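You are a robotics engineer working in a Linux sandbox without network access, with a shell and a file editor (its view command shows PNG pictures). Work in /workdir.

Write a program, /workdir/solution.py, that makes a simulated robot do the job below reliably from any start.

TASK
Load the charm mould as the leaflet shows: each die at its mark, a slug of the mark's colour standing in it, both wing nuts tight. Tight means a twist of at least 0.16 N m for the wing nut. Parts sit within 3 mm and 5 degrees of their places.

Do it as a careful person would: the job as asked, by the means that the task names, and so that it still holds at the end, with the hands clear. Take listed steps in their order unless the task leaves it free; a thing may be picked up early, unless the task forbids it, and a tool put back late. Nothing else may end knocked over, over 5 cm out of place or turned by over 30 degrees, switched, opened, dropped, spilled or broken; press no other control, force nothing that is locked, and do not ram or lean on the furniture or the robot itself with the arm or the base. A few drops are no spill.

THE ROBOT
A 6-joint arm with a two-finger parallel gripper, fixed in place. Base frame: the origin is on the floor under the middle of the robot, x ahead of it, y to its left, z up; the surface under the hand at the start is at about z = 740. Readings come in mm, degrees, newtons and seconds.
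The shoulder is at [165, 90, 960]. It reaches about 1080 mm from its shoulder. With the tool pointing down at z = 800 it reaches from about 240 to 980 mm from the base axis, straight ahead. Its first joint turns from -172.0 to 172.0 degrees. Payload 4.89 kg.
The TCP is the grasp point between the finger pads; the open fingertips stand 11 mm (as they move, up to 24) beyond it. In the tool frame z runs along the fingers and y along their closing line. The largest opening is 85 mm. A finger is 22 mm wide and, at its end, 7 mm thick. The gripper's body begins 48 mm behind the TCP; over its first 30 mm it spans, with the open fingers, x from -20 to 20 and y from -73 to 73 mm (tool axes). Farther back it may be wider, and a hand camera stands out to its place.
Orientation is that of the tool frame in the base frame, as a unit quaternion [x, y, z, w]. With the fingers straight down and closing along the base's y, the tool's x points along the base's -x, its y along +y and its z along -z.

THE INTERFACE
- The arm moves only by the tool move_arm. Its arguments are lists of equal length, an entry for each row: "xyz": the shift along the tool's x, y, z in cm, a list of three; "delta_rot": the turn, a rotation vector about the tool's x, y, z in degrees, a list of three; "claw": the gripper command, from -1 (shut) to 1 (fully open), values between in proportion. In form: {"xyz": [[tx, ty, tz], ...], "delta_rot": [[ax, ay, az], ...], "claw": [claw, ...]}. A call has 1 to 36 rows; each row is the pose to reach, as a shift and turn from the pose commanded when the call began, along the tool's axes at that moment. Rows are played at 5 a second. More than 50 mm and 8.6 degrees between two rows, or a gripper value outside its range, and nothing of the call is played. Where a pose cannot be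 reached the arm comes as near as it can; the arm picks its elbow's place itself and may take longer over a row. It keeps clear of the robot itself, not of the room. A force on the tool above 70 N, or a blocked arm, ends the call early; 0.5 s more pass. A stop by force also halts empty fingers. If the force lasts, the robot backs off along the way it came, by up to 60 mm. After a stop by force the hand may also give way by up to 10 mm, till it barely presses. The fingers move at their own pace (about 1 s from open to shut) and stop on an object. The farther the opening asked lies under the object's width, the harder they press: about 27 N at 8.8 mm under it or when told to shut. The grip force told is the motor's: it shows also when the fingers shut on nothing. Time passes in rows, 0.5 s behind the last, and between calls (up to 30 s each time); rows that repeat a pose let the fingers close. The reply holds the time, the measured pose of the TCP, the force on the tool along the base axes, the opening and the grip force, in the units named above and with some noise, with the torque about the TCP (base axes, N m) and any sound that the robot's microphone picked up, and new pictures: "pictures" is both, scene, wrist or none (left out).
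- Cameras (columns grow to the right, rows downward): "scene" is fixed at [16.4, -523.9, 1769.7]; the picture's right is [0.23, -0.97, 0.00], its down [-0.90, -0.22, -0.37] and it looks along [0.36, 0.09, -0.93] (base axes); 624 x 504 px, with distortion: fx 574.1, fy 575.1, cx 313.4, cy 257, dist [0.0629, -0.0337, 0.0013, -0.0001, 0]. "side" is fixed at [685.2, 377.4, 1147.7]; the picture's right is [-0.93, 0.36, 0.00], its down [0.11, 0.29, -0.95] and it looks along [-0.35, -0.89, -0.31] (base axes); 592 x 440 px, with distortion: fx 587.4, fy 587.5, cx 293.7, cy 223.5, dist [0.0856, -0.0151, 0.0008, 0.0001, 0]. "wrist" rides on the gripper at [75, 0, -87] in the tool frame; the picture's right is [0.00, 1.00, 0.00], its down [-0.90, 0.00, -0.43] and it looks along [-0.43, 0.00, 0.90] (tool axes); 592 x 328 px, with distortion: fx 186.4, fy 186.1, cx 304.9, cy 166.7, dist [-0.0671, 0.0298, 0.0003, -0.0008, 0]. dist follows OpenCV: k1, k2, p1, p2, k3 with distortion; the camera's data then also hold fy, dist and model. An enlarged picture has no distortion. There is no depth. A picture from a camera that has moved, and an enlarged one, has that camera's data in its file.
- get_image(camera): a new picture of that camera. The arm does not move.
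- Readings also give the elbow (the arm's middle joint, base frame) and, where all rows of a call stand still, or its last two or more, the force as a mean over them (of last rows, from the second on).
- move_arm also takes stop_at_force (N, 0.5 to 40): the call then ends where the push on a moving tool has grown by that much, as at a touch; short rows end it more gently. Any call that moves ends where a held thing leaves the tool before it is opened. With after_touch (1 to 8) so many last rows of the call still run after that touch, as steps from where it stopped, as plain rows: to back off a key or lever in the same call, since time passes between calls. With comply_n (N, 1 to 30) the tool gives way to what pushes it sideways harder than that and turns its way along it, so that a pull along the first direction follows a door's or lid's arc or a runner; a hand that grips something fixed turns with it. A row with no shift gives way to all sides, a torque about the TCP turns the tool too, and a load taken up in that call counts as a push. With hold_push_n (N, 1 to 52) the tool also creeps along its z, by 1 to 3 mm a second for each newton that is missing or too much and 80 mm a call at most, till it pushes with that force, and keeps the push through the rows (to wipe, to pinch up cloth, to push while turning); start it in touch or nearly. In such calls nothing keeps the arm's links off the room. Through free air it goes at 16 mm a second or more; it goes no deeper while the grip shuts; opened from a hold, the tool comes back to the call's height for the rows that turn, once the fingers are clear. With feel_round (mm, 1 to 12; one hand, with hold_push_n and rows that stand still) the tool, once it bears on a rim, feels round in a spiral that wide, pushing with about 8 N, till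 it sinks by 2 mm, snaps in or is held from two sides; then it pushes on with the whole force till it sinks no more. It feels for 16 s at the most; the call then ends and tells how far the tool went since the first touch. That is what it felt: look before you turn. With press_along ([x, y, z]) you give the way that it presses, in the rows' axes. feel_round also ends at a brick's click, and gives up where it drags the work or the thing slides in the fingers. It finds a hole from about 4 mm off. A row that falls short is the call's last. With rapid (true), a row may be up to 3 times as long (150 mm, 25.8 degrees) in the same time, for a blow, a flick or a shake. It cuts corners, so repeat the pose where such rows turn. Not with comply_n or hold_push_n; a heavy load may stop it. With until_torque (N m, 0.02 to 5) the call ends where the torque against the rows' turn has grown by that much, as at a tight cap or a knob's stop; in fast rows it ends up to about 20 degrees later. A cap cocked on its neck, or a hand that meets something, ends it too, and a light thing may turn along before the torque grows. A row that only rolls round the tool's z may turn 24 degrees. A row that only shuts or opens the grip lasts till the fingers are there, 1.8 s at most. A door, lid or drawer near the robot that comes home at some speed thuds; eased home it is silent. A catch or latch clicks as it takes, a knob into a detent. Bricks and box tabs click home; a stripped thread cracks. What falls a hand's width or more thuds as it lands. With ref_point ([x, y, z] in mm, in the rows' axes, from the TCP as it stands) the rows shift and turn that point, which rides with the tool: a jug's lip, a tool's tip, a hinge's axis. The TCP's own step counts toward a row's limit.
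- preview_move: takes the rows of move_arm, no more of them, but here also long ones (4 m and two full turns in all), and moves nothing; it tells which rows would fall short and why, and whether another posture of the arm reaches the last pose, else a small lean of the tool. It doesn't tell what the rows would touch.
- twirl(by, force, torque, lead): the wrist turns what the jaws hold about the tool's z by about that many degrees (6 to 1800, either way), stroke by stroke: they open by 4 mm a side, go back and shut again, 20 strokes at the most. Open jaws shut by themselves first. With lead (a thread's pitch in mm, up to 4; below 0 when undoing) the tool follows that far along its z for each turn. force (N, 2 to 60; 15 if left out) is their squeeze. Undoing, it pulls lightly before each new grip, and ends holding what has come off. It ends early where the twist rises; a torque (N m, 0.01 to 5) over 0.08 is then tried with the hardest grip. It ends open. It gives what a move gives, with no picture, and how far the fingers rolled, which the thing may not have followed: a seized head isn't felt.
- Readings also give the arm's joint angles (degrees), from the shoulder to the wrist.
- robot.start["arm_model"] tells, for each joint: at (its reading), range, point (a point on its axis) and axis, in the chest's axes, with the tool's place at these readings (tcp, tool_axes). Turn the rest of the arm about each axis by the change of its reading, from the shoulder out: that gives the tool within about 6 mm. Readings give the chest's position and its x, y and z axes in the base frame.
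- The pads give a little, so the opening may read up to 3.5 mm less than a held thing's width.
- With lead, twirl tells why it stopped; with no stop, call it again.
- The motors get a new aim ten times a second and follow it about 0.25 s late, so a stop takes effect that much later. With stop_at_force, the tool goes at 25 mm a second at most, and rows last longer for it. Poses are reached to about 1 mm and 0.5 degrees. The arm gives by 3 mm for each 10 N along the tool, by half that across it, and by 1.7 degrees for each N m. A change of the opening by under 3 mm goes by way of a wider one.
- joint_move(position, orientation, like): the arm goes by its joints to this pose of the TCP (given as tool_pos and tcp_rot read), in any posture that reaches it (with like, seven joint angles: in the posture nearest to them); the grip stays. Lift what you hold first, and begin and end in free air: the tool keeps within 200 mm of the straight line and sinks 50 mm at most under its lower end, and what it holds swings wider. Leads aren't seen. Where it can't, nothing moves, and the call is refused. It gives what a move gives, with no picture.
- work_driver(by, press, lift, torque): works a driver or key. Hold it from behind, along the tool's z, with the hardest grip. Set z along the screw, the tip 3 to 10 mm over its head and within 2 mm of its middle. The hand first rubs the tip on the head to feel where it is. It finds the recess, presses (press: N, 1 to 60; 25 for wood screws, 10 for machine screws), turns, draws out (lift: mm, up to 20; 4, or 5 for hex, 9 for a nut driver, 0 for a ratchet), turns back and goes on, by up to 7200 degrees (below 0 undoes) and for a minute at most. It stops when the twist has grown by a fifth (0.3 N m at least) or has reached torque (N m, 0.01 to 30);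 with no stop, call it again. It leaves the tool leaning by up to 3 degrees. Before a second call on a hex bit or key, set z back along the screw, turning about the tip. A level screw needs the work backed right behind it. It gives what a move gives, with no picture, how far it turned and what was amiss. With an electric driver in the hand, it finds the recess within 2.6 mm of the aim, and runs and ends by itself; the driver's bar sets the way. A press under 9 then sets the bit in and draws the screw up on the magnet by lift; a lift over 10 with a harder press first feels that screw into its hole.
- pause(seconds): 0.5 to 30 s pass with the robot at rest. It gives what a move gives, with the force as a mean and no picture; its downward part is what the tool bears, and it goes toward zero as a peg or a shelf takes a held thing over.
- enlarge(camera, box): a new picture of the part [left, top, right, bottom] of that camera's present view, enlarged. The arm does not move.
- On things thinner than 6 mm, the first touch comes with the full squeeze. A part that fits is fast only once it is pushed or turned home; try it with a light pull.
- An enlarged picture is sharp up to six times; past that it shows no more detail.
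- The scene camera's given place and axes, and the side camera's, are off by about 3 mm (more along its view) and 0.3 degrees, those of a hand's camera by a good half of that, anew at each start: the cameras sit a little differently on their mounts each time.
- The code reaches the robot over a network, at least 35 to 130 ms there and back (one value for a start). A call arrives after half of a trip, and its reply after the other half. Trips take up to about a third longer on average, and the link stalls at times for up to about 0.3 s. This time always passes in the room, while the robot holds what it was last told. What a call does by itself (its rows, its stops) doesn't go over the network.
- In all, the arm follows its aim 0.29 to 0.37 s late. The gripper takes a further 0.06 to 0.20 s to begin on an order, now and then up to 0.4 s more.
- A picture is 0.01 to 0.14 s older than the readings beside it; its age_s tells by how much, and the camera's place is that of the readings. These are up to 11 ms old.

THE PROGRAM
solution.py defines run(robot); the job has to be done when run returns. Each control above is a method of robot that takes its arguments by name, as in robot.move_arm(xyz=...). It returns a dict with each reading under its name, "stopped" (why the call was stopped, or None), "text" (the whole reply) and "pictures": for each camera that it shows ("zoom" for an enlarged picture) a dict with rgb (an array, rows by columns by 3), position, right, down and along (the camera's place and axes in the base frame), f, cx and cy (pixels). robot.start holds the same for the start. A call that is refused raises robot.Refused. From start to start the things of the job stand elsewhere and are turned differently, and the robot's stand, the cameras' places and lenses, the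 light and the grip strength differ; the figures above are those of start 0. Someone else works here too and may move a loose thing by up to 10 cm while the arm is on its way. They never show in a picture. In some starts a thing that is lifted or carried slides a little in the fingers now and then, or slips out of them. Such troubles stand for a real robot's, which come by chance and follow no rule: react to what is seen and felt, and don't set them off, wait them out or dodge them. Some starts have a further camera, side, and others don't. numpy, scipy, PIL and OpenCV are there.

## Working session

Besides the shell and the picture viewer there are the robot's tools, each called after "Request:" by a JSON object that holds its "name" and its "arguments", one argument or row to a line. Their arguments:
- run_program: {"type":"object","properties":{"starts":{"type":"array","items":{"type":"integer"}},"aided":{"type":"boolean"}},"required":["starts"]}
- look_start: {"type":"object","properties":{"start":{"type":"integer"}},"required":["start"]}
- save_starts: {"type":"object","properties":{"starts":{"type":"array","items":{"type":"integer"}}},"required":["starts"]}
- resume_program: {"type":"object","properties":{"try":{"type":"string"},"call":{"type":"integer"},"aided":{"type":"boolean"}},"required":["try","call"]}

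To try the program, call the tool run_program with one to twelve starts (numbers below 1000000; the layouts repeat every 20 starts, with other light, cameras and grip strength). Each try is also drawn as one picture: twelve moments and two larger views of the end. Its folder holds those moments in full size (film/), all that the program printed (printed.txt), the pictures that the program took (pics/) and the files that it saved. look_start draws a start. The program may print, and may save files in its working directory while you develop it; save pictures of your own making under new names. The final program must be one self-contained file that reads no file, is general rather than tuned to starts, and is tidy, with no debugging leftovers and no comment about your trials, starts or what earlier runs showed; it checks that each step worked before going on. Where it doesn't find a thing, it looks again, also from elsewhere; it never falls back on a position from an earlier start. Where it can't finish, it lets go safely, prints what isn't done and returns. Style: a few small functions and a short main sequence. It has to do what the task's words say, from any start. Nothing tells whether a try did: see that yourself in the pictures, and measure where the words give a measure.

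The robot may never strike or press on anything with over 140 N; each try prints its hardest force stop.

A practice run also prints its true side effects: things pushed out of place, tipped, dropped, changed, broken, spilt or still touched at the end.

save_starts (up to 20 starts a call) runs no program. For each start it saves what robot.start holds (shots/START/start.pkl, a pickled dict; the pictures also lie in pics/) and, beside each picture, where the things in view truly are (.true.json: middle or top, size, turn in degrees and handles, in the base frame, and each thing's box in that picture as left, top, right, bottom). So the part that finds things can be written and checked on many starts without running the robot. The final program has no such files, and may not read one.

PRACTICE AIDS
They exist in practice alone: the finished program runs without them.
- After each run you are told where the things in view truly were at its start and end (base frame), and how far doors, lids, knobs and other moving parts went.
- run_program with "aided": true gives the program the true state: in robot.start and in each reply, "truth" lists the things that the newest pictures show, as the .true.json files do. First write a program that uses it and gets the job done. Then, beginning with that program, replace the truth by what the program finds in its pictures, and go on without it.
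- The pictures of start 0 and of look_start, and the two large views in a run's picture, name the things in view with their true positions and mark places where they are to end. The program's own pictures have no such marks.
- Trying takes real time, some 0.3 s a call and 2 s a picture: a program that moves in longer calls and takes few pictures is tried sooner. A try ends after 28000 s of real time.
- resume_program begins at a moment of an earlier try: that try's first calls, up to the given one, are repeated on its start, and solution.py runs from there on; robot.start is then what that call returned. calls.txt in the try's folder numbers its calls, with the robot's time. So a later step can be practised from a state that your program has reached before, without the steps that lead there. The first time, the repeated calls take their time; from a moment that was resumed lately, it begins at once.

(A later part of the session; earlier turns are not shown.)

Request:
{"name": "run_program", "arguments": {
  "starts": [510,511,512,513,514,515,516,517,518,519],
  "aided": false
}}

```text
start 510: the program ran to its end; ended at 1158 s after 564 calls; force stops 0; side effects: none; picture: runs/032_start510/film.png
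truly, at the start (base frame, mm): flower die middle [505.0, 192.0, 751.0], turned 167.0 degrees; plastic slug middle [497.0, -242.0, 751.0], turned -103.0 degrees; star die middle [377.0, 79.0, 751.0], turned -105.0 degrees; plastic slug middle [604.0, -163.0, 751.0], turned -154.0 degrees; heart die middle [597.0, 216.0, 751.0], turned -95.0 degrees; plastic slug middle [373.0, -107.0, 751.0], turned -167.0 degrees; press bar middle [700.0, 2.0, 749.0], turned -91.0 degrees; die spring middle [726.0, -163.0, 752.0], turned 122.0 degrees; die spring middle [649.0, 0.0, 752.0], turned 164.0 degrees; wing nut middle [651.0, -311.0, 750.0], turned -44.0 degrees; wing nut middle [535.0, -328.0, 750.0], turned -11.0 degrees; mould base middle [553.0, -5.0, 792.0], turned -90.0 degrees; tall stem middle [750.0, 303.0, 818.0], turned -90.0 degrees; short stem middle [750.0, 349.0, 798.0], turned -90.0 degrees; ladybird middle [600.0, 350.0, 746.0], turned -60.0 degrees; leaflet middle [885.0, -53.0, 873.0], turned -82.0 degrees
truly, at the end (base frame, mm): flower die middle [561.0, 52.0, 765.0], turned -90.0 degrees; plastic slug middle [561.0, 51.0, 781.0], turned -148.0 degrees; star die middle [561.0, -4.0, 765.0], turned -90.0 degrees; plastic slug middle [561.0, -5.0, 781.0], turned -169.0 degrees; heart die middle [561.0, -60.0, 765.0], turned -90.0 degrees; plastic slug middle [561.0, -61.0, 781.0], turned 148.0 degrees; press bar middle [561.0, -4.0, 801.0], turned 90.0 degrees; die spring middle [562.0, -104.0, 822.0], turned 20.0 degrees; die spring middle [562.0, 96.0, 822.0], turned 88.0 degrees; wing nut middle [561.0, -104.0, 846.0], turned -90.0 degrees; wing nut middle [561.0, 96.0, 846.0], turned 89.0 degrees; mould base middle [554.0, -4.0, 792.0],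 turned -90.0 degrees; leaflet middle [885.0, -53.0, 873.0], turned -82.0 degrees
The mould is loaded and both wing nuts are tight.

start 511: the program ran to its end; ended at 1178 s after 607 calls; force stops 0; side effects: none; picture: runs/032_start511/film.png
truly, at the start (base frame, mm): flower die middle [639.0, 195.0, 751.0], turned -12.0 degrees; plastic slug middle [622.0, -244.0, 751.0], turned 116.0 degrees; star die middle [539.0, 249.0, 751.0], turned -96.0 degrees; plastic slug middle [570.0, -218.0, 751.0], turned -10.0 degrees; heart die middle [733.0, 285.0, 751.0], turned 162.0 degrees; plastic slug middle [442.0, -73.0, 751.0], turned 28.0 degrees; press bar middle [762.0, 77.0, 749.0], turned -102.0 degrees; die spring middle [621.0, -179.0, 752.0], turned 62.0 degrees; die spring middle [534.0, -288.0, 752.0], turned -39.0 degrees; wing nut middle [688.0, -145.0, 750.0], turned -18.0 degrees; wing nut middle [654.0, -335.0, 750.0], turned -81.0 degrees; mould base middle [603.0, -5.0, 792.0], turned -90.0 degrees
truly, at the end (base frame, mm): flower die middle [611.0, 51.0, 765.0], turned -90.0 degrees; plastic slug middle [612.0, 51.0, 781.0], turned 62.0 degrees; star die middle [611.0, -5.0, 765.0], turned -90.0 degrees; plastic slug middle [611.0, -5.0, 781.0], turned -32.0 degrees; heart die middle [611.0, -62.0, 765.0], turned -90.0 degrees; plastic slug middle [611.0, -62.0, 781.0], turned -4.0 degrees; press bar middle [610.0, -5.0, 801.0], turned 90.0 degrees; die spring middle [610.0, 95.0, 822.0], turned 24.0 degrees; die spring middle [610.0, -105.0, 822.0], turned -84.0 degrees; wing nut middle [611.0, 95.0, 846.0], turned 91.0 degrees; wing nut middle [611.0, -105.0, 846.0], turned -90.0 degrees; mould base middle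 [604.0, -5.0, 792.0], turned -90.0 degrees; leaflet middle [951.0, 85.0, 873.0], turned -92.0 degrees
press bar: it slipped out of the fingers
The mould is loaded and both wing nuts are tight.

start 512: the program ran to its end; ended at 1204 s after 584 calls; force stops 0; side effects: none; picture: runs/032_start512/film.png
truly, at the start (base frame, mm): flower die middle [452.0, 284.0, 751.0], turned -137.0 degrees; plastic slug middle [618.0, -238.0, 751.0], turned -80.0 degrees; star die middle [428.0, 192.0, 751.0], turned -19.0 degrees; plastic slug middle [634.0, 52.0, 751.0], turned 179.0 degrees; heart die middle [736.0, 201.0, 751.0], turned -87.0 degrees; plastic slug middle [473.0, -44.0, 751.0], turned -130.0 degrees; press bar middle [568.0, -143.0, 749.0], turned 172.0 degrees; die spring middle [698.0, -62.0, 752.0], turned -72.0 degrees; die spring middle [572.0, -330.0, 752.0], turned -115.0 degrees; wing nut middle [670.0, -255.0, 750.0], turned -174.0 degrees; wing nut middle [481.0, -257.0, 750.0], turned -103.0 degrees; mould base middle [553.0, 45.0, 792.0], turned -90.0 degrees; leaflet middle [908.0, 66.0, 873.0], turned -94.0 degrees; tall stem middle [750.0, 353.0, 818.0], turned -90.0 degrees; short stem middle [750.0, 399.0, 798.0], turned -90.0 degrees; ladybird middle [600.0, 400.0, 746.0], turned -60.0 degrees
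truly, at the end (base frame, mm): flower die middle [561.0, 102.0, 765.0], turned -91.0 degrees; plastic slug middle [562.0, 102.0, 781.0], turned 144.0 degrees; star die middle [561.0, 46.0, 765.0], turned -90.0 degrees; plastic slug middle [561.0, 45.0, 781.0], turned 102.0 degrees; heart die middle [560.0, -10.0, 765.0], turned -91.0 degrees; plastic slug middle [561.0, -11.0, 781.0], turned 153.0 degrees; press bar middle [560.0, 46.0, 801.0], turned -90.0 degrees; die spring middle [560.0, -54.0, 822.0], turned -132.0 degrees; die spring middle [561.0, 146.0, 822.0], turned 22.0 degrees; wing nut middle [560.0, -54.0, 846.0], turned 89.0 degrees; wing nut middle [561.0, 146.0, 846.0], turned 90.0 degrees; mould base middle [554.0, 46.0, 792.0], turned -90.0 degrees; leaflet middle [908.0, 66.0, 873.0], turned -94.0 degrees
The mould is loaded and both wing nuts are tight.

start 513: the program ran to its end; ended at 2504 s after 1674 calls; force stops 0; side effects: none; picture: runs/032_start513/film.png
truly, at the start (base frame, mm): flower die middle [475.0, 213.0, 751.0], turned -161.0 degrees; plastic slug middle [430.0, -264.0, 751.0], turned -20.0 degrees; star die middle [349.0, 72.0, 751.0], turned 76.0 degrees; plastic slug middle [546.0, -213.0, 751.0], turned 147.0 degrees; heart die middle [609.0, 185.0, 751.0], turned -172.0 degrees; plastic slug middle [458.0, -92.0, 751.0], turned -93.0 degrees; press bar middle [750.0, -8.0, 749.0], turned 92.0 degrees; die spring middle [689.0, -341.0, 752.0], turned -117.0 degrees; die spring middle [714.0, -215.0, 752.0], turned 148.0 degrees; wing nut middle [665.0, -115.0, 750.0], turned -99.0 degrees; wing nut middle [590.0, -271.0, 750.0], turned -37.0 degrees; mould base middle [553.0, -5.0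, 792.0], turned -90.0 degrees; tall stem middle [750.0, 303.0, 818.0], turned -90.0 degrees; leaflet middle [893.0, 39.0, 873.0], turned -90.0 degrees; flower centre middle [530.0, 350.0, 746.0], turned -90.0 degrees; ladybird middle [600.0, 350.0, 746.0], turned -60.0 degrees
truly, at the end (base frame, mm): flower die middle [560.0, 51.0, 765.0], turned -90.0 degrees; plastic slug middle [561.0, 50.0, 781.0], turned -50.0 degrees; star die middle [437.0, 48.0, 751.0], turned -90.0 degrees; plastic slug middle [551.0, -7.0, 761.0], turned 134.0 degrees; heart die middle [560.0, -61.0, 765.0], turned -90.0 degrees; plastic slug middle [458.0, -92.0, 751.0], turned -93.0 degrees; press bar middle [750.0, -8.0, 749.0], turned 92.0 degrees; die spring middle [689.0, -341.0, 752.0], turned -117.0 degrees; die spring middle [714.0, -215.0, 752.0], turned 148.0 degrees; wing nut middle [665.0, -115.0, 750.0], turned -99.0 degrees; wing nut middle [590.0, -271.0, 750.0], turned -37.0 degrees; mould base middle [553.0, -5.0, 792.0], turned -90.0 degrees; leaflet middle [893.0, 39.0, 873.0], turned -90.0 degrees; tall stem middle [750.0, 303.0, 818.0], turned -90.0 degrees; flower centre middle [530.0, 350.0, 746.0], turned -90.0 degrees; ladybird middle [600.0, 350.0, 746.0], turned -60.0 degrees
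slug for the star: the fingers did not shut on it
slug for the star: it is not where it was seen
slug for the star: it is not where it was seen
slug for the star: the fingers did not shut on it
slug for the star: it is not where it was seen
slug for the star: the fingers did not shut on it
slug for the star: it is not where it was seen
slug for the star: it is not where it was seen
slug for the star: the fingers did not shut on it
slug for the star: it is not where it was seen
slug for the star: it is not where it was seen
slug for the star: the fingers did not shut on it
slug for the star: the fingers did not shut on it
slug for the star: the fingers did not shut on it
slug for the star: it is not where it was seen
Stopped: the slug for the star could not be fitted. Not fitted: ['slug for the star', 'slug for the heart', 'press bar', 'left spring', 'right spring', 'left wing nut', 'right wing nut']. Wing nuts not tightened: ['left', 'right'].

start 514: the program ran to its end; ended at 1297 s after 649 calls; force stops 0; side effects: none; picture: runs/032_start514/film.png
truly, at the start (base frame, mm): flower die middle [672.0, -165.0, 751.0], turned 14.0 degrees; plastic slug middle [396.0, -470.0, 751.0], turned -81.0 degrees; star die middle [538.0, -168.0, 751.0], turned 1.0 degrees; plastic slug middle [477.0, -592.0, 751.0], turned 168.0 degrees; heart die middle [814.0, -339.0, 751.0], turned 21.0 degrees; plastic slug middle [469.0, -649.0, 751.0], turned -120.0 degrees; press bar middle [759.0, -561.0, 749.0], turned -136.0 degrees; die spring middle [446.0, -497.0, 752.0], turned -178.0 degrees; die spring middle [655.0, -592.0, 752.0], turned 18.0 degrees; wing nut middle [503.0, -712.0, 750.0], turned 132.0 degrees; wing nut middle [359.0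, -695.0, 750.0], turned -145.0 degrees; flower centre middle [834.0, -198.0, 746.0], turned -135.0 degrees; flower centre middle [884.0, -149.0, 746.0], turned -135.0 degrees; mould base middle [600.0, -465.0, 792.0], turned -135.0 degrees
truly, at the end (base frame, mm): flower die middle [644.0, -432.0, 765.0], turned -135.0 degrees; plastic slug middle [644.0, -433.0, 781.0], turned -157.0 degrees; star die middle [604.0, -471.0, 765.0], turned -135.0 degrees; plastic slug middle [604.0, -471.0, 781.0], turned 144.0 degrees; heart die middle [564.0, -511.0, 765.0], turned -135.0 degrees; plastic slug middle [565.0, -510.0, 781.0], turned 179.0 degrees; press bar middle [604.0, -471.0, 801.0], turned -135.0 degrees; die spring middle [533.0, -541.0, 822.0], turned 158.0 degrees; die spring middle [675.0, -401.0, 822.0], turned 157.0 degrees; wing nut middle [533.0, -542.0, 846.0], turned 44.0 degrees; wing nut middle [675.0, -401.0, 846.0], turned 45.0 degrees; mould base middle [599.0, -466.0, 792.0], turned -135.0 degrees; leaflet middle [885.0, -694.0, 873.0], turned -136.0 degrees
heart die: it slipped out of the fingers
heart die: it slipped out of the fingers
slug for the star: it is not where it was seen
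The mould is loaded and both wing nuts are tight.

start 515: the program ran to its end; ended at 1355 s after 622 calls; force stops 0; side effects: none; picture: runs/032_start515/film.png
truly, at the start (base frame, mm): flower die middle [744.0, -355.0, 751.0], turned -91.0 degrees; plastic slug middle [336.0, -653.0, 751.0], turned 114.0 degrees; star die middle [666.0, -291.0, 751.0], turned 24.0 degrees; plastic slug middle [359.0, -556.0, 751.0], turned 52.0 degrees; heart die middle [830.0, -331.0, 751.0], turned 91.0 degrees; plastic slug middle [370.0, -471.0, 751.0], turned 112.0 degrees; press bar middle [648.0, -536.0, 749.0], turned -112.0 degrees; die spring middle [366.0, -697.0, 752.0], turned -11.0 degrees; die spring middle [470.0, -647.0, 752.0], turned 146.0 degrees; wing nut middle [441.0, -783.0, 750.0], turned -23.0 degrees; wing nut middle [368.0, -792.0, 750.0], turned -72.0 degrees; mould base middle [529.0, -465.0, 792.0], turned -135.0 degrees
truly, at the end (base frame, mm): flower die middle [573.0, -432.0, 765.0], turned -135.0 degrees; plastic slug middle [573.0, -434.0, 781.0], turned 24.0 degrees; star die middle [534.0, -472.0, 765.0], turned -135.0 degrees; plastic slug middle [534.0, -473.0, 781.0], turned -8.0 degrees; heart die middle [494.0, -512.0, 765.0], turned -135.0 degrees; plastic slug middle [495.0, -512.0, 781.0], turned 52.0 degrees; press bar middle [533.0, -471.0, 801.0], turned -135.0 degrees; die spring middle [463.0, -542.0, 822.0], turned -86.0 degrees; die spring middle [604.0, -400.0, 822.0], turned 88.0 degrees; wing nut middle [605.0, -401.0, 846.0], turned 46.0 degrees; wing nut middle [463.0, -542.0, 846.0], turned -136.0 degrees; mould base middle [529.0, -467.0, 792.0], turned -135.0 degrees; leaflet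 middle [733.0, -743.0, 873.0], turned -127.0 degrees
flower die: it is not where it was seen
The mould is loaded and both wing nuts are tight.

start 516: the program ran to its end; ended at 1316 s after 683 calls; force stops 0; side effects: none; picture: runs/032_start516/film.png
truly, at the start (base frame, mm): flower die middle [642.0, -311.0, 751.0], turned 43.0 degrees; plastic slug middle [382.0, -735.0, 751.0], turned -32.0 degrees; star die middle [454.0, -312.0, 751.0], turned -4.0 degrees; plastic slug middle [436.0, -649.0, 751.0], turned -172.0 degrees; heart die middle [673.0, -576.0, 751.0], turned -23.0 degrees; plastic slug middle [305.0, -666.0, 751.0], turned 165.0 degrees; press bar middle [544.0, -670.0, 749.0], turned -117.0 degrees; die spring middle [397.0, -821.0, 752.0], turned -66.0 degrees; die spring middle [378.0, -446.0, 752.0], turned -141.0 degrees; wing nut middle [347.0, -592.0, 750.0], turned 44.0 degrees; wing nut middle [201.0, -660.0, 750.0], turned -95.0 degrees; mould base middle [494.0, -501.0, 792.0], turned -135.0 degrees; flower centre middle [728.0, -233.0, 746.0], turned -135.0 degrees
truly, at the end (base frame, mm): flower die middle [538.0, -466.0, 765.0], turned -136.0 degrees; plastic slug middle [537.0, -467.0, 781.0], turned -112.0 degrees; star die middle [498.0, -506.0, 765.0], turned -135.0 degrees; plastic slug middle [498.0, -506.0, 781.0], turned 143.0 degrees; heart die middle [459.0, -546.0, 765.0], turned -135.0 degrees; plastic slug middle [459.0, -546.0, 781.0], turned 102.0 degrees; press bar middle [498.0, -506.0, 801.0], turned -135.0 degrees; die spring middle [427.0, -576.0, 822.0], turned -140.0 degrees; die spring middle [568.0, -435.0, 822.0], turned 158.0 degrees; wing nut middle [427.0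, -577.0, 846.0], turned 46.0 degrees; wing nut middle [569.0, -435.0, 846.0], turned -135.0 degrees; mould base middle [493.0, -501.0, 792.0], turned -135.0 degrees; leaflet middle [673.0, -789.0, 873.0], turned -133.0 degrees
flower die: it slipped out of the fingers
right spring: it is not where it was seen
The mould is loaded and both wing nuts are tight.

start 517: the program ran to its end; ended at 1379 s after 697 calls; force stops 0; side effects: none; picture: runs/032_start517/film.png
truly, at the start (base frame, mm): flower die middle [583.0, 162.0, 751.0], turned 166.0 degrees; plastic slug middle [660.0, -253.0, 751.0], turned 13.0 degrees; star die middle [513.0, 199.0, 751.0], turned 34.0 degrees; plastic slug middle [615.0, -179.0, 751.0], turned 123.0 degrees; heart die middle [648.0, 284.0, 751.0], turned -32.0 degrees; plastic slug middle [517.0, -197.0, 751.0], turned -150.0 degrees; press bar middle [762.0, 46.0, 749.0], turned 94.0 degrees; die spring middle [574.0, -181.0, 752.0], turned 172.0 degrees; die spring middle [497.0, 22.0, 752.0], turned 6.0 degrees; wing nut middle [704.0, -186.0, 750.0], turned -17.0 degrees; wing nut middle [739.0, -294.0, 750.0], turned 107.0 degrees; flower centre middle [580.0, 350.0, 746.0], turned -90.0 degrees; flower centre middle [580.0, 420.0, 746.0], turned -90.0 degrees; ladybird middle [650.0, 350.0, 746.0], turned -60.0 degrees; mould base middle [603.0, -5.0, 792.0], turned -90.0 degrees; flower centre middle [650.0, 420.0, 746.0], turned -90.0 degrees
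truly, at the end (base frame, mm): flower die middle [610.0, 52.0, 765.0], turned -90.0 degrees; plastic slug middle [610.0, 50.0, 781.0], turned -12.0 degrees; star die middle [609.0, -4.0, 765.0], turned -90.0 degrees; plastic slug middle [609.0, -4.0, 781.0], turned 61.0 degrees; heart die middle [610.0, -60.0, 765.0], turned -90.0 degrees; plastic slug middle [609.0, -62.0, 781.0], turned 174.0 degrees; press bar middle [610.0, -5.0, 801.0], turned 90.0 degrees; die spring middle [610.0, -105.0, 822.0], turned -68.0 degrees; die spring middle [611.0, 96.0, 822.0], turned -69.0 degrees; wing nut middle [610.0, 95.0, 846.0], turned 88.0 degrees; wing nut middle [609.0, -105.0, 846.0], turned -89.0 degrees; mould base middle [603.0, -5.0, 792.0], turned -90.0 degrees; leaflet middle [949.0, -111.0, 873.0], turned -91.0 degrees
star die: it slipped out of the fingers
right spring: it slipped out of the fingers
right spring: it slipped out of the fingers
right wing nut: it slipped out of the fingers
The mould is loaded and both wing nuts are tight.

start 518: the program ran to its end; ended at 1141 s after 585 calls; force stops 0; side effects: none; picture: runs/032_start518/film.png
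truly, at the start (base frame, mm): flower die middle [500.0, -397.0, 751.0], turned -34.0 degrees; plastic slug middle [273.0, -667.0, 751.0], turned 4.0 degrees; star die middle [412.0, -364.0, 751.0], turned -144.0 degrees; plastic slug middle [446.0, -691.0, 751.0], turned -64.0 degrees; heart die middle [674.0, -416.0, 751.0], turned -112.0 degrees; plastic slug middle [206.0, -651.0, 751.0], turned 84.0 degrees; press bar middle [578.0, -629.0, 749.0], turned -163.0 degrees; die spring middle [376.0, -730.0, 752.0], turned -79.0 degrees; die spring middle [411.0, -778.0, 752.0], turned 159.0 degrees; wing nut middle [470.0, -805.0, 750.0], turned 65.0 degrees; wing nut middle [228.0, -845.0, 750.0], turned 89.0 degrees; mould base middle [423.0, -571.0, 792.0], turned -135.0 degrees
truly, at the end (base frame, mm): flower die middle [468.0, -538.0, 765.0], turned -135.0 degrees; plastic slug middle [467.0, -538.0, 781.0], turned -26.0 degrees; star die middle [429.0, -577.0, 765.0], turned -135.0 degrees; plastic slug middle [428.0, -578.0, 781.0], turned -94.0 degrees; heart die middle [389.0, -617.0, 765.0], turned -135.0 degrees; plastic slug middle [389.0, -617.0, 781.0], turned 39.0 degrees; press bar middle [429.0, -577.0, 801.0], turned 45.0 degrees; die spring middle [358.0, -648.0, 822.0], turned -114.0 degrees; die spring middle [500.0, -507.0, 822.0], turned 100.0 degrees; wing nut middle [499.0, -506.0, 846.0], turned 46.0 degrees; wing nut middle [358.0, -648.0, 846.0], turned 44.0 degrees; mould base middle [423.0, -572.0, 792.0], turned -135.0 degrees; leaflet middle [625.0, -848.0, 873.0], turned -137.0 degrees
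The mould is loaded and both wing nuts are tight.

start 519: the program ran to its end; ended at 1492 s after 805 calls; force stops 0; side effects: none; picture: runs/032_start519/film.png
truly, at the start (base frame, mm): flower die middle [720.0, -479.0, 751.0], turned 152.0 degrees; plastic slug middle [368.0, -676.0, 751.0], turned -149.0 degrees; star die middle [537.0, -325.0, 751.0], turned 113.0 degrees; plastic slug middle [428.0, -652.0, 751.0], turned 122.0 degrees; heart die middle [740.0, -369.0, 751.0], turned 178.0 degrees; plastic slug middle [354.0, -626.0, 751.0], turned 61.0 degrees; press bar middle [609.0, -649.0, 749.0], turned 35.0 degrees; die spring middle [771.0, -557.0, 752.0], turned -162.0 degrees; die spring middle [392.0, -534.0, 752.0], turned -172.0 degrees; wing nut middle [492.0, -757.0, 750.0], turned 163.0 degrees; wing nut middle [517.0, -813.0, 750.0], turned -113.0 degrees; flower centre middle [799.0, -234.0, 746.0], turned -135.0 degrees
truly, at the end (base frame, mm): flower die middle [609.0, -467.0, 765.0], turned -135.0 degrees; plastic slug middle [608.0, -468.0, 781.0], turned 150.0 degrees; star die middle [569.0, -507.0, 765.0], turned -135.0 degrees; plastic slug middle [569.0, -508.0, 781.0], turned 39.0 degrees; heart die middle [530.0, -547.0, 765.0], turned -135.0 degrees; plastic slug middle [530.0, -548.0, 781.0], turned -88.0 degrees; press bar middle [570.0, -507.0, 801.0], turned -135.0 degrees; die spring middle [499.0, -578.0, 822.0], turned 37.0 degrees; die spring middle [641.0, -437.0, 822.0], turned 145.0 degrees; wing nut middle [640.0, -436.0, 846.0], turned -136.0 degrees; wing nut middle [498.0, -578.0, 846.0], turned -140.0 degrees; mould base middle [564.0, -502.0, 792.0], turned -135.0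 degrees; leaflet middle [811.0, -733.0, 873.0], turned -131.0 degrees
flower die: it slipped out of the fingers
star die: it slipped out of the fingers
star die: it slipped out of the fingers
slug for the heart: it is not where it was seen
press bar: it slipped out of the fingers
The mould is loaded and both wing nuts are tight.
```

View /workdir/runs/032_start513/film.png

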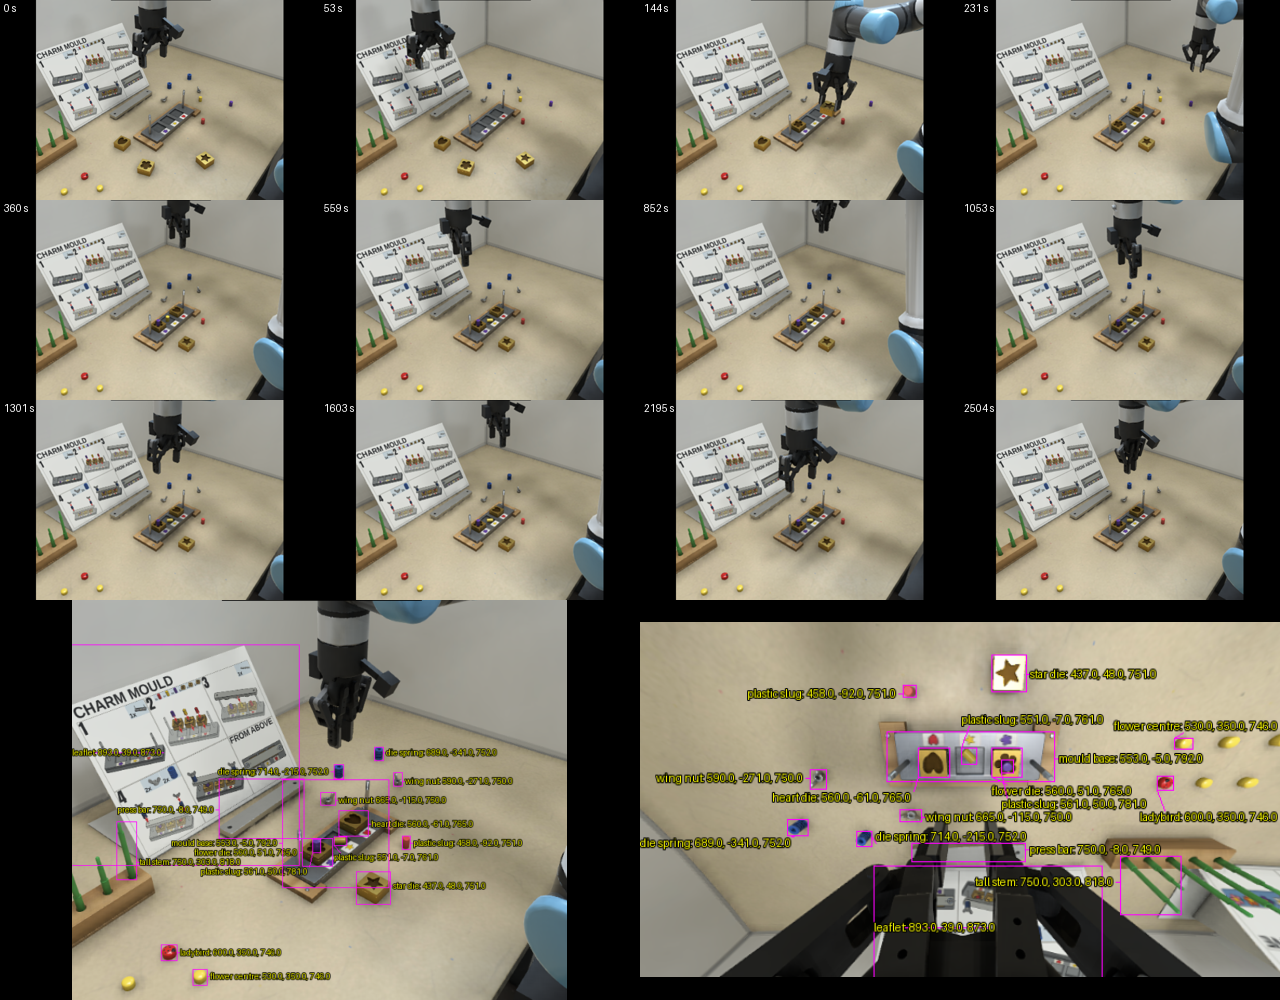

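```bash
cd /workdir && ls runs/032_start513 && ls runs/032_start513/pics | head -80 && sed -n 1,220p runs/032_start513/calls.txt | cut -c1-200
```

```text
calls.txt
film
film.png
pics
printed.txt
solution.py
000_scene.json
000_scene.png
000_side.json
000_side.png
000_wrist.json
000_wrist.png
004_zoom.json
004_zoom.png
008_zoom.json
008_zoom.png
014_zoom.json
014_zoom.png
020_zoom.json
020_zoom.png
023_zoom.json
023_zoom.png
031_zoom.json
031_zoom.png
036_zoom.json
036_zoom.png
039_zoom.json
039_zoom.png
041_zoom.json
041_zoom.png
044_zoom.json
044_zoom.png
046_zoom.json
046_zoom.png
047_zoom.json
047_zoom.png
050_zoom.json
050_zoom.png
051_zoom.json
051_zoom.png
057_zoom.json
057_zoom.png
070_zoom.json
070_zoom.png
081_zoom.json
081_zoom.png
082_zoom.json
082_zoom.png
084_zoom.json
084_zoom.png
085_zoom.json
085_zoom.png
091_zoom.json
091_zoom.png
1000_zoom.json
1000_zoom.png
1003_zoom.json
1003_zoom.png
1005_zoom.json
1005_zoom.png
1006_zoom.json
1006_zoom.png
1007_zoom.json
1007_zoom.png
1009_zoom.json
1009_zoom.png
1011_zoom.json
1011_zoom.png
1012_zoom.json
1012_zoom.png
1013_zoom.json
1013_zoom.png
1014_zoom.json
1014_zoom.png
1016_zoom.json
1016_zoom.png
1017_zoom.json
1017_zoom.png
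1018_zoom.json
1018_zoom.png
1019_zoom.json
1019_zoom.png
1021_zoom.json
1021_zoom.png
1022_zoom.json
1022_zoom.png
1 1.4 s move_arm
2 2.4 s move_arm
3 4.7 s move_arm
4 4.8 s enlarge
5 8.3 s move_arm
6 9.7 s move_arm
7 9.8 s enlarge
8 11.3 s move_arm
9 12.3 s move_arm
10 14.1 s move_arm
11 15.5 s move_arm
12 15.6 s enlarge
13 17.1 s move_arm
14 18.1 s move_arm
15 22.1 s move_arm
16 23.6 s move_arm
17 23.7 s enlarge
18 24.9 s move_arm
19 26.8 s move_arm
20 26.9 s enlarge
21 28.4 s move_arm
22 29.6 s move_arm
23 34.4 s move_arm
24 36.0 s move_arm
25 37.8 s move_arm
26 37.9 s enlarge
27 39.9 s move_arm
28 41.1 s move_arm
29 44.6 s move_arm
30 44.7 s enlarge
31 47.0 s move_arm
32 47.1 s enlarge
33 50.2 s move_arm
34 50.3 s enlarge
35 52.5 s move_arm
36 52.7 s enlarge
37 54.0 s move_arm
38 54.1 s enlarge
39 57.5 s enlarge
40 61.1 s move_arm
41 61.3 s enlarge
42 65.5 s enlarge
43 69.6 s move_arm
44 75.1 s move_arm
45 76.1 s move_arm
46 76.2 s enlarge
47 78.5 s move_arm
48 79.6 s move_arm
49 81.1 s move_arm
50 82.7 s move_arm
51 84.1 s move_arm
52 85.7 s move_arm
53 88.7 s move_arm
54 94.4 s move_arm
55 95.4 s move_arm
56 95.5 s enlarge
57 97.0 s move_arm
58 98.0 s move_arm
59 99.4 s move_arm
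60 100.6 s move_arm
61 102.0 s move_arm
62 103.5 s move_arm
63 105.1 s move_arm
64 108.5 s move_arm
65 108.6 s enlarge
66 108.8 s enlarge
67 111.2 s move_arm
68 111.3 s enlarge
69 115.4 s enlarge
70 120.5 s move_arm
71 126.2 s move_arm
72 127.2 s move_arm
73 127.3 s enlarge
74 129.7 s move_arm
75 131.1 s move_arm
76 132.1 s move_arm
77 133.2 s move_arm
78 135.4 s move_arm
79 137.7 s move_arm
80 139.4 s move_arm
81 144.2 s move_arm
82 145.4 s move_arm
83 151.7 s move_arm
84 152.7 s move_arm
85 155.4 s move_arm
86 156.6 s move_arm
87 158.2 s move_arm
88 159.7 s move_arm
89 161.3 s move_arm
90 165.1 s move_arm
91 165.2 s enlarge
92 165.5 s enlarge
93 167.8 s move_arm
94 167.9 s enlarge
95 171.3 s enlarge
96 175.8 s move_arm
97 181.3 s move_arm
98 181.4 s enlarge
99 183.9 s move_arm
100 184.9 s move_arm
101 185.9 s move_arm
102 187.4 s move_arm
103 188.4 s move_arm
104 190.7 s move_arm
105 192.1 s move_arm
106 193.7 s move_arm
107 197.3 s move_arm
108 202.9 s move_arm
109 203.0 s enlarge
110 204.6 s move_arm
111 206.2 s move_arm
112 207.4 s move_arm
113 209.2 s move_arm
114 210.6 s move_arm
115 212.2 s move_arm
116 215.7 s move_arm
117 215.8 s enlarge
118 216.0 s enlarge
119 218.3 s move_arm
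120 218.4 s enlarge
121 218.8 s enlarge
122 221.2 s move_arm
123 221.3 s enlarge
124 221.7 s enlarge
125 225.4 s move_arm
126 225.5 s enlarge
127 226.1 s enlarge
128 230.6 s move_arm
129 236.1 s move_arm
130 236.2 s enlarge
131 237.9 s move_arm
132 238.9 s move_arm
133 240.4 s move_arm
134 241.4 s move_arm
135 242.4 s move_arm
136 244.0 s move_arm
137 245.4 s move_arm
138 247.1 s move_arm
139 251.7 s move_arm
140 256.6 s move_arm
141 257.6 s move_arm
142 257.7 s enlarge
143 259.2 s move_arm
144 260.8 s move_arm
145 262.0 s move_arm
146 263.1 s move_arm
147 264.1 s move_arm
148 265.1 s move_arm
149 266.3 s move_arm
150 267.9 s move_arm
151 269.3 s move_arm
152 270.8 s move_arm
153 274.2 s move_arm
154 274.3 s enlarge
155 274.5 s enlarge
156 277.0 s move_arm
157 277.1 s enlarge
158 277.9 s enlarge
159 281.7 s move_arm
160 287.2 s move_arm
161 287.3 s enlarge
162 289.0 s move_arm
163 290.0 s move_arm
164 291.5 s move_arm
165 293.3 s move_arm
166 294.8 s move_arm
167 296.4 s move_arm
168 299.6 s move_arm
169 304.4 s move_arm
170 305.4 s move_arm
171 305.6 s enlarge
172 306.9 s move_arm
173 308.6 s move_arm
174 309.8 s move_arm
175 310.8 s move_arm
176 311.8 s move_arm
177 312.8 s move_arm
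178 313.8 s move_arm
179 314.9 s move_arm
180 316.1 s move_arm
181 317.5 s move_arm
182 318.9 s move_arm
183 320.3 s move_arm
184 323.7 s move_arm
185 323.9 s enlarge
186 324.1 s enlarge
187 324.2 s enlarge
188 326.8 s move_arm
189 326.9 s enlarge
190 327.6 s enlarge
191 328.0 s enlarge
192 331.3 s move_arm
193 331.4 s enlarge
194 332.5 s enlarge
195 332.8 s enlarge
196 333.1 s enlarge
197 335.5 s move_arm
198 335.6 s enlarge
199 336.9 s enlarge
200 337.3 s enlarge
201 337.7 s enlarge
202 341.0 s move_arm
203 341.1 s enlarge
204 342.1 s enlarge
205 342.6 s enlarge
206 345.5 s move_arm
207 345.6 s enlarge
208 346.6 s enlarge
209 347.0 s enlarge
210 347.4 s enlarge
211 349.7 s move_arm
212 349.8 s enlarge
213 351.2 s enlarge
214 351.6 s enlarge
215 351.9 s enlarge
216 353.8 s move_arm
217 353.9 s enlarge
218 355.2 s enlarge
219 355.6 s enlarge
220 356.1 s enlarge
```

```bash
cd /workdir && ls runs/032_start513/pics | grep png | sort -n | sed -n 1,45p | tr '\n' ' '; cat mont.py; cat runs/032_start513/pics/091_zoom.json; ls; cat devrun.py; cat hooks.py
```

```text
000_scene.png 000_side.png 000_wrist.png 004_zoom.png 008_zoom.png 014_zoom.png 020_zoom.png 023_zoom.png 031_zoom.png 036_zoom.png 039_zoom.png 041_zoom.png 044_zoom.png 046_zoom.png 047_zoom.png 050_zoom.png 051_zoom.png 057_zoom.png 070_zoom.png 081_zoom.png 082_zoom.png 084_zoom.png 085_zoom.png 091_zoom.png 113_zoom.png 114_zoom.png 116_zoom.png 117_zoom.png 122_zoom.png 135_zoom.png 144_zoom.png 145_zoom.png 147_zoom.png 148_zoom.png 150_zoom.png 151_zoom.png 153_zoom.png 154_zoom.png 158_zoom.png 172_zoom.png 185_zoom.png 186_zoom.png 188_zoom.png 189_zoom.png 192_zoom.png import sys,cv2,numpy as np
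def mont(ims,cols,out,w=None):
    ims=[cv2.imread(i) if isinstance(i,str) else i for i in ims]
    if w: ims=[cv2.resize(i,(w,int(i.shape[0]*w/i.shape[1])),interpolation=cv2.INTER_AREA if w<i.shape[1] else cv2.INTER_CUBIC) for i in ims]
    H=max(i.shape[0] for i in ims);W=max(i.shape[1] for i in ims)
    rows=(len(ims)+cols-1)//cols
    o=np.zeros((rows*H,cols*W,3),np.uint8)
    for k,i in enumerate(ims):
        if i.ndim==2: i=cv2.cvtColor(i,cv2.COLOR_GRAY2BGR)
        o[k//cols*H:k//cols*H+i.shape[0],k%cols*W:k%cols*W+i.shape[1]]=i
    cv2.imwrite(out,o)
if __name__=='__main__':
    mont(sys.argv[4:],int(sys.argv[2]),sys.argv[1],int(sys.argv[3]) or None)
{"position": [338.8, 28.2, 913.2], "right": [-0.9708, 0.2402, -0.002], "down": [0.2358, 0.9544, 0.1831], "along": [0.0459, 0.1772, -0.9831], "f": 782.6, "cx": 306.0, "cy": 92.2, "age_s": 0.015}NOTES.md
__pycache__
build.sh
closeups.pkl
collect.py
core.py
core_v1.py
dev.py
devrun.py
devsol.py
ed.py
ev.py
exp2.py
exp2sol.py
exp3.py
exp4.py
exp5.py
exp6.py
exp_drop.py
find0.py
geo.py
hooks.py
log.txt
mont.py
moulds3.pkl
mounts.pkl
mounts2.pkl
mounts3.pkl
pics
rep.py
res.py
runs
shots
sight.py
solution.py
src
src_v2
src_v3
start0
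t1.py
t10.py
t11.py
t12.py
t13.py
t14.py
t15.py
t16.py
t17.py
t18.py
t2.py
t20.py
t21.py
t22.py
t23.py
t24.pk
t24.py
t25.py
t26.py
t27.pk
t27.py
t28.py
t29.py
t3.py
t30.py
t31.py
t32.pk
t32.py
t33.py
t34.py
t35.py
t36.py
t37.py
t38.pk
t38.py
t39.py
t4.py
t40.py
t41.py
t42.py
t43.py
t5.py
t6.py
t7.py
t8.py
t9.py
tl.py
truth0.py
v
"dev wrapper: logs calls and estimates against the truth"
import sys,time,pickle,traceback; sys.path.insert(0,'/workdir')
import numpy as np, cv2
import core
from core import *
np.set_printoptions(precision=2,suppress=True,linewidth=250)
S=dict(n=0,truth=None,pic=0,view=None)
LOG=open('log.txt','w')
def log(*a): print(f"[{S['n']}]",*a,file=LOG,flush=True)
class R:
    def __init__(s,r): s.r=r; s.start=r.start; s.Refused=r.Refused
    def __getattr__(s,k):
        def f(**kw):
            r=getattr(s.r,k)(**kw); S['n']+=1
            if r.get('truth'): S['truth']=r['truth']
            if 'tool_pos' in r:
                ex={a:b for a,b in kw.items() if a not in('xyz','delta_rot','claw')}
                print(f"    [{S['n']}] {k} {len(kw.get('xyz',[]))} {ex} t{r['t']} {r['tool_pos']} j6 {r['joint angles'][-1]} F{r.get('mean force',r['force'])} T{r['wrist_torque']} g{r['finger_gap']} {(r['stopped'] or '')[:110]}",*[r[q] for q in r if 'sound' in q or 'hear' in q],file=LOG,flush=True)
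            return r
        return f
def terr(kind,pose):
    T=[t for t in S['truth'] or []]
    if not T: return ''
    c=apply(pose,[0,0,kind.height/2]); t=min(T,key=lambda t:np.linalg.norm(c-t['centre']))
    return f"truth {t['name']} d={c-np.mean(S['hand'].offsets,0)-t['centre']} yaw {wrap(yaw_of(pose)-t['yaw'],kind.period or 1):.1f} tilt {t['tilt']} est {np.degrees(np.arccos(min(1,pose[2,2]))):.1f}"
def hook(name,fmt):
    f=getattr(core,name)
    def g(*a,**k):
        t0=time.process_time()
        try: r=f(*a,**k)
        except Problem as p: log(name,'PROBLEM',p); raise
        log(name,fmt(r,*a),f'cpu {time.process_time()-t0:.1f}'); return r
    setattr(core,name,g)
_fit=core.fit
def fit2(kind,pose,view,*a,**k):
    r=_fit(kind,pose,view,*a,**k); S['fit']=(r[0],r[1],view); S.setdefault('sc',[]).append(round(float(r[1]),2)); return r
core.fit=fit2
def snap(tag,kind,pose,**extra):
    v=S['view']; im=np.ascontiguousarray(np.uint8(np.clip(np.exp(v.light)-8,0,255))[...,::-1])
    if pose is not None:
        for u,w in v.project(apply(pose,outline(kind,pose,v)[0])):
            if 0<=u<591 and 0<=w<327: im[int(round(w)),int(round(u))]=(0,255,0)
    n=f"k{S['n']:04d}_{tag.replace(' ','_')}"; cv2.putText(im,n,(4,14),0,.5,(255,255,255)); cv2.imwrite(n+'.jpg',im)
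    pickle.dump(dict(pic=S['picture'],mount=v.mount,pose=pose,tool=S['hand'].pose,truth=S['truth'],offset=np.mean(S['hand'].offsets,0),**extra),open(n+'.pkl','wb'))
    return ''
_V=core.View.__init__
def V2(s,p,m,t): _V(s,p,m,t); S['view']=s; S['picture']=p
core.View.__init__=V2
_H=core.Hand.__init__
def H2(s,r): _H(s,r); S['hand']=s
core.Hand.__init__=H2
def rel(P): return np.r_[P[:3,3],turn_of(P)]
exec(open('/workdir/hooks.py').read())
def run(robot,main=None):
    t0=time.time()
    try: (main or core.run)(R(robot))
    except Exception: traceback.print_exc(file=sys.stdout)
    log('end real',round(time.time()-t0),'cpu',round(time.process_time()))
def kname(k):
    for n in('SLUG','SPRING','BAR','NUT','FALLEN_SLUG','FALLEN_SPRING','FLIPPED_DIE','FALLEN_DIE','FLIPPED_BAR','FALLEN_BAR'):
        if getattr(core,n) is k: return n
    return 'FALLEN_NUT%d'%FALLEN_NUTS.index(k) if k in FALLEN_NUTS else 'DIE'
hook('find_mould',lambda r,b:f"{rel(r)} score {S['sc'][-1]}")
hook('calibrate',lambda r,b:f"{[(a,round(float(h))) for a,h in r]} {rel(b.mould)} mount {rel(b.hand.mount)}")
_loc=core.locate
def loc2(*a,**k):
    r=_loc(*a,**k); S.setdefault('loc',[]).append(r); return r
core.locate=loc2
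def f_close(r,h,p,ks,g,*a):
    L=S['loc'][-len(ks):]; sc,k,P=r
    return f"{p.name} {'ASTRAY ' if p.astray else ''}{'None' if sc<p.least else 'weak' if sc<p.least+.12 else 'sure'} {kname(k)} {rel(P)} sc {[round(float(x[0]),2) for x in L]} {terr(k,P)}"+snap('close '+p.name,k,P,guess=g,table=h.table)
hook('look_closely',f_close)
hook('choose_grip',lambda r,b,k,P,t:f"{kname(k)} w{r[0].width} tips {r[0].tips} {'ROUGH' if r[0].rough else ''} fits {r[0].fits} roll {posture(r[2])[1]:.0f} stretch {posture(r[2])[2]:.0f} lean {r[1]} at {apply(inv(b.mould),P[:3,3]).round()}")
def dh(r,held,k):
    c=[0,0,k.height/2]; return np.r_[apply(r,c)-apply(held,c),turn_of(r@inv(held))[1]].round(1)
_m=core.measure
def m2(h):
    held=h.load.pose; _m(h); L=h.load; k=L.kind
    if k is not NUT: log('measure',f"{kname(k)} change {dh(L.pose,held,k)} {max(S['sc'][-6:])} {terr(k,h.pose@L.pose)}"+snap('held '+kname(k),k,h.pose@L.pose,held=held,width=L.grip.width))
core.measure=m2
hook('insert',lambda r,b,p:f"{p.name} {r}")
hook('is_seated',lambda r,b,p:f"{p.name} {r} {S['sc'][-1]} {rel(inv(b.mould@p.seat)@S['fit'][0])} {terr(p.kind,S['fit'][0])}"+snap('seat '+p.name,p.kind,S['fit'][0],mould=b.mould,table=b.hand.table))
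hook('screw',lambda r,b,p,t:f"{p.name} {t} {rel(p.seat)}")
hook('wring',lambda r,h,t:f"{t} {'done' if r else 'free'} T{h.reply['wrist_torque']}")
for n in('set_down','start_thread','take'): hook(n,lambda r,*a:r)
hook('find',lambda r,b,p:f"{p.name} {kname(r[0])} {terr(*r)}")
```

```bash
cd /workdir && P=runs/032_start513/pics; python3 mont.py v/a.png 2 592 $P/085_zoom.png $P/091_zoom.png $P/113_zoom.png $P/114_zoom.png $P/081_zoom.png $P/082_zoom.png; ls runs | tail -40; ls runs/031_start400 | head -60
```

```text
025_start303
025_start306
025_start309
025_start312
025_start313
026_start302
026_start306
026_start309
026_start312
027_start302
027_start303
027_start306
027_start313
028_start302
028_start303
028_start306
028_start313
029_start303
029_start306
030_start303
031_start400
031_start401
031_start402
031_start403
031_start404
031_start405
031_start406
031_start407
031_start408
031_start409
032_start510
032_start511
032_start512
032_start513
032_start514
032_start515
032_start516
032_start517
032_start518
032_start519
calls.txt
film
film.png
k0039_close_flower_die.jpg
k0039_close_flower_die.pkl
k0042_close_flower_die.jpg
k0042_close_flower_die.pkl
k0046_close_flower_die.jpg
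k0046_close_flower_die.pkl
k0057_held_DIE.jpg
k0057_held_DIE.pkl
k0070_seat_flower_die.jpg
k0070_seat_flower_die.pkl
k0073_close_star_die.jpg
k0073_close_star_die.pkl
k0076_close_star_die.jpg
k0076_close_star_die.pkl
k0077_close_star_die.jpg
k0077_close_star_die.pkl
k0090_seat_star_die.jpg
k0090_seat_star_die.pkl
k0093_close_star_die.jpg
k0093_close_star_die.pkl
k0097_close_star_die.jpg
k0097_close_star_die.pkl
k0109_held_DIE.jpg
k0109_held_DIE.pkl
k0119_seat_star_die.jpg
k0119_seat_star_die.pkl
k0122_close_heart_die.jpg
k0122_close_heart_die.pkl
k0126_close_heart_die.jpg
k0126_close_heart_die.pkl
k0138_held_DIE.jpg
k0138_held_DIE.pkl
k0148_held_DIE.jpg
k0148_held_DIE.pkl
k0158_seat_heart_die.jpg
k0158_seat_heart_die.pkl
k0161_close_slug_for_the_flower.jpg
k0161_close_slug_for_the_flower.pkl
k0166_close_slug_for_the_flower.jpg
k0166_close_slug_for_the_flower.pkl
k0171_close_slug_for_the_flower.jpg
k0171_close_slug_for_the_flower.pkl
k0182_held_SLUG.jpg
k0182_held_SLUG.pkl
k0196_seat_slug_for_the_flower.jpg
k0196_seat_slug_for_the_flower.pkl
k0199_close_slug_for_the_star.jpg
k0199_close_slug_for_the_star.pkl
k0202_close_slug_for_the_star.jpg
k0202_close_slug_for_the_star.pkl
k0212_held_SLUG.jpg
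k0212_held_SLUG.pkl
k0223_seat_slug_for_the_star.jpg
k0223_seat_slug_for_the_star.pkl
k0224_seat_slug_for_the_flower.jpg
k0224_seat_slug_for_the_flower.pkl
k0227_close_slug_for_the_heart.jpg
```

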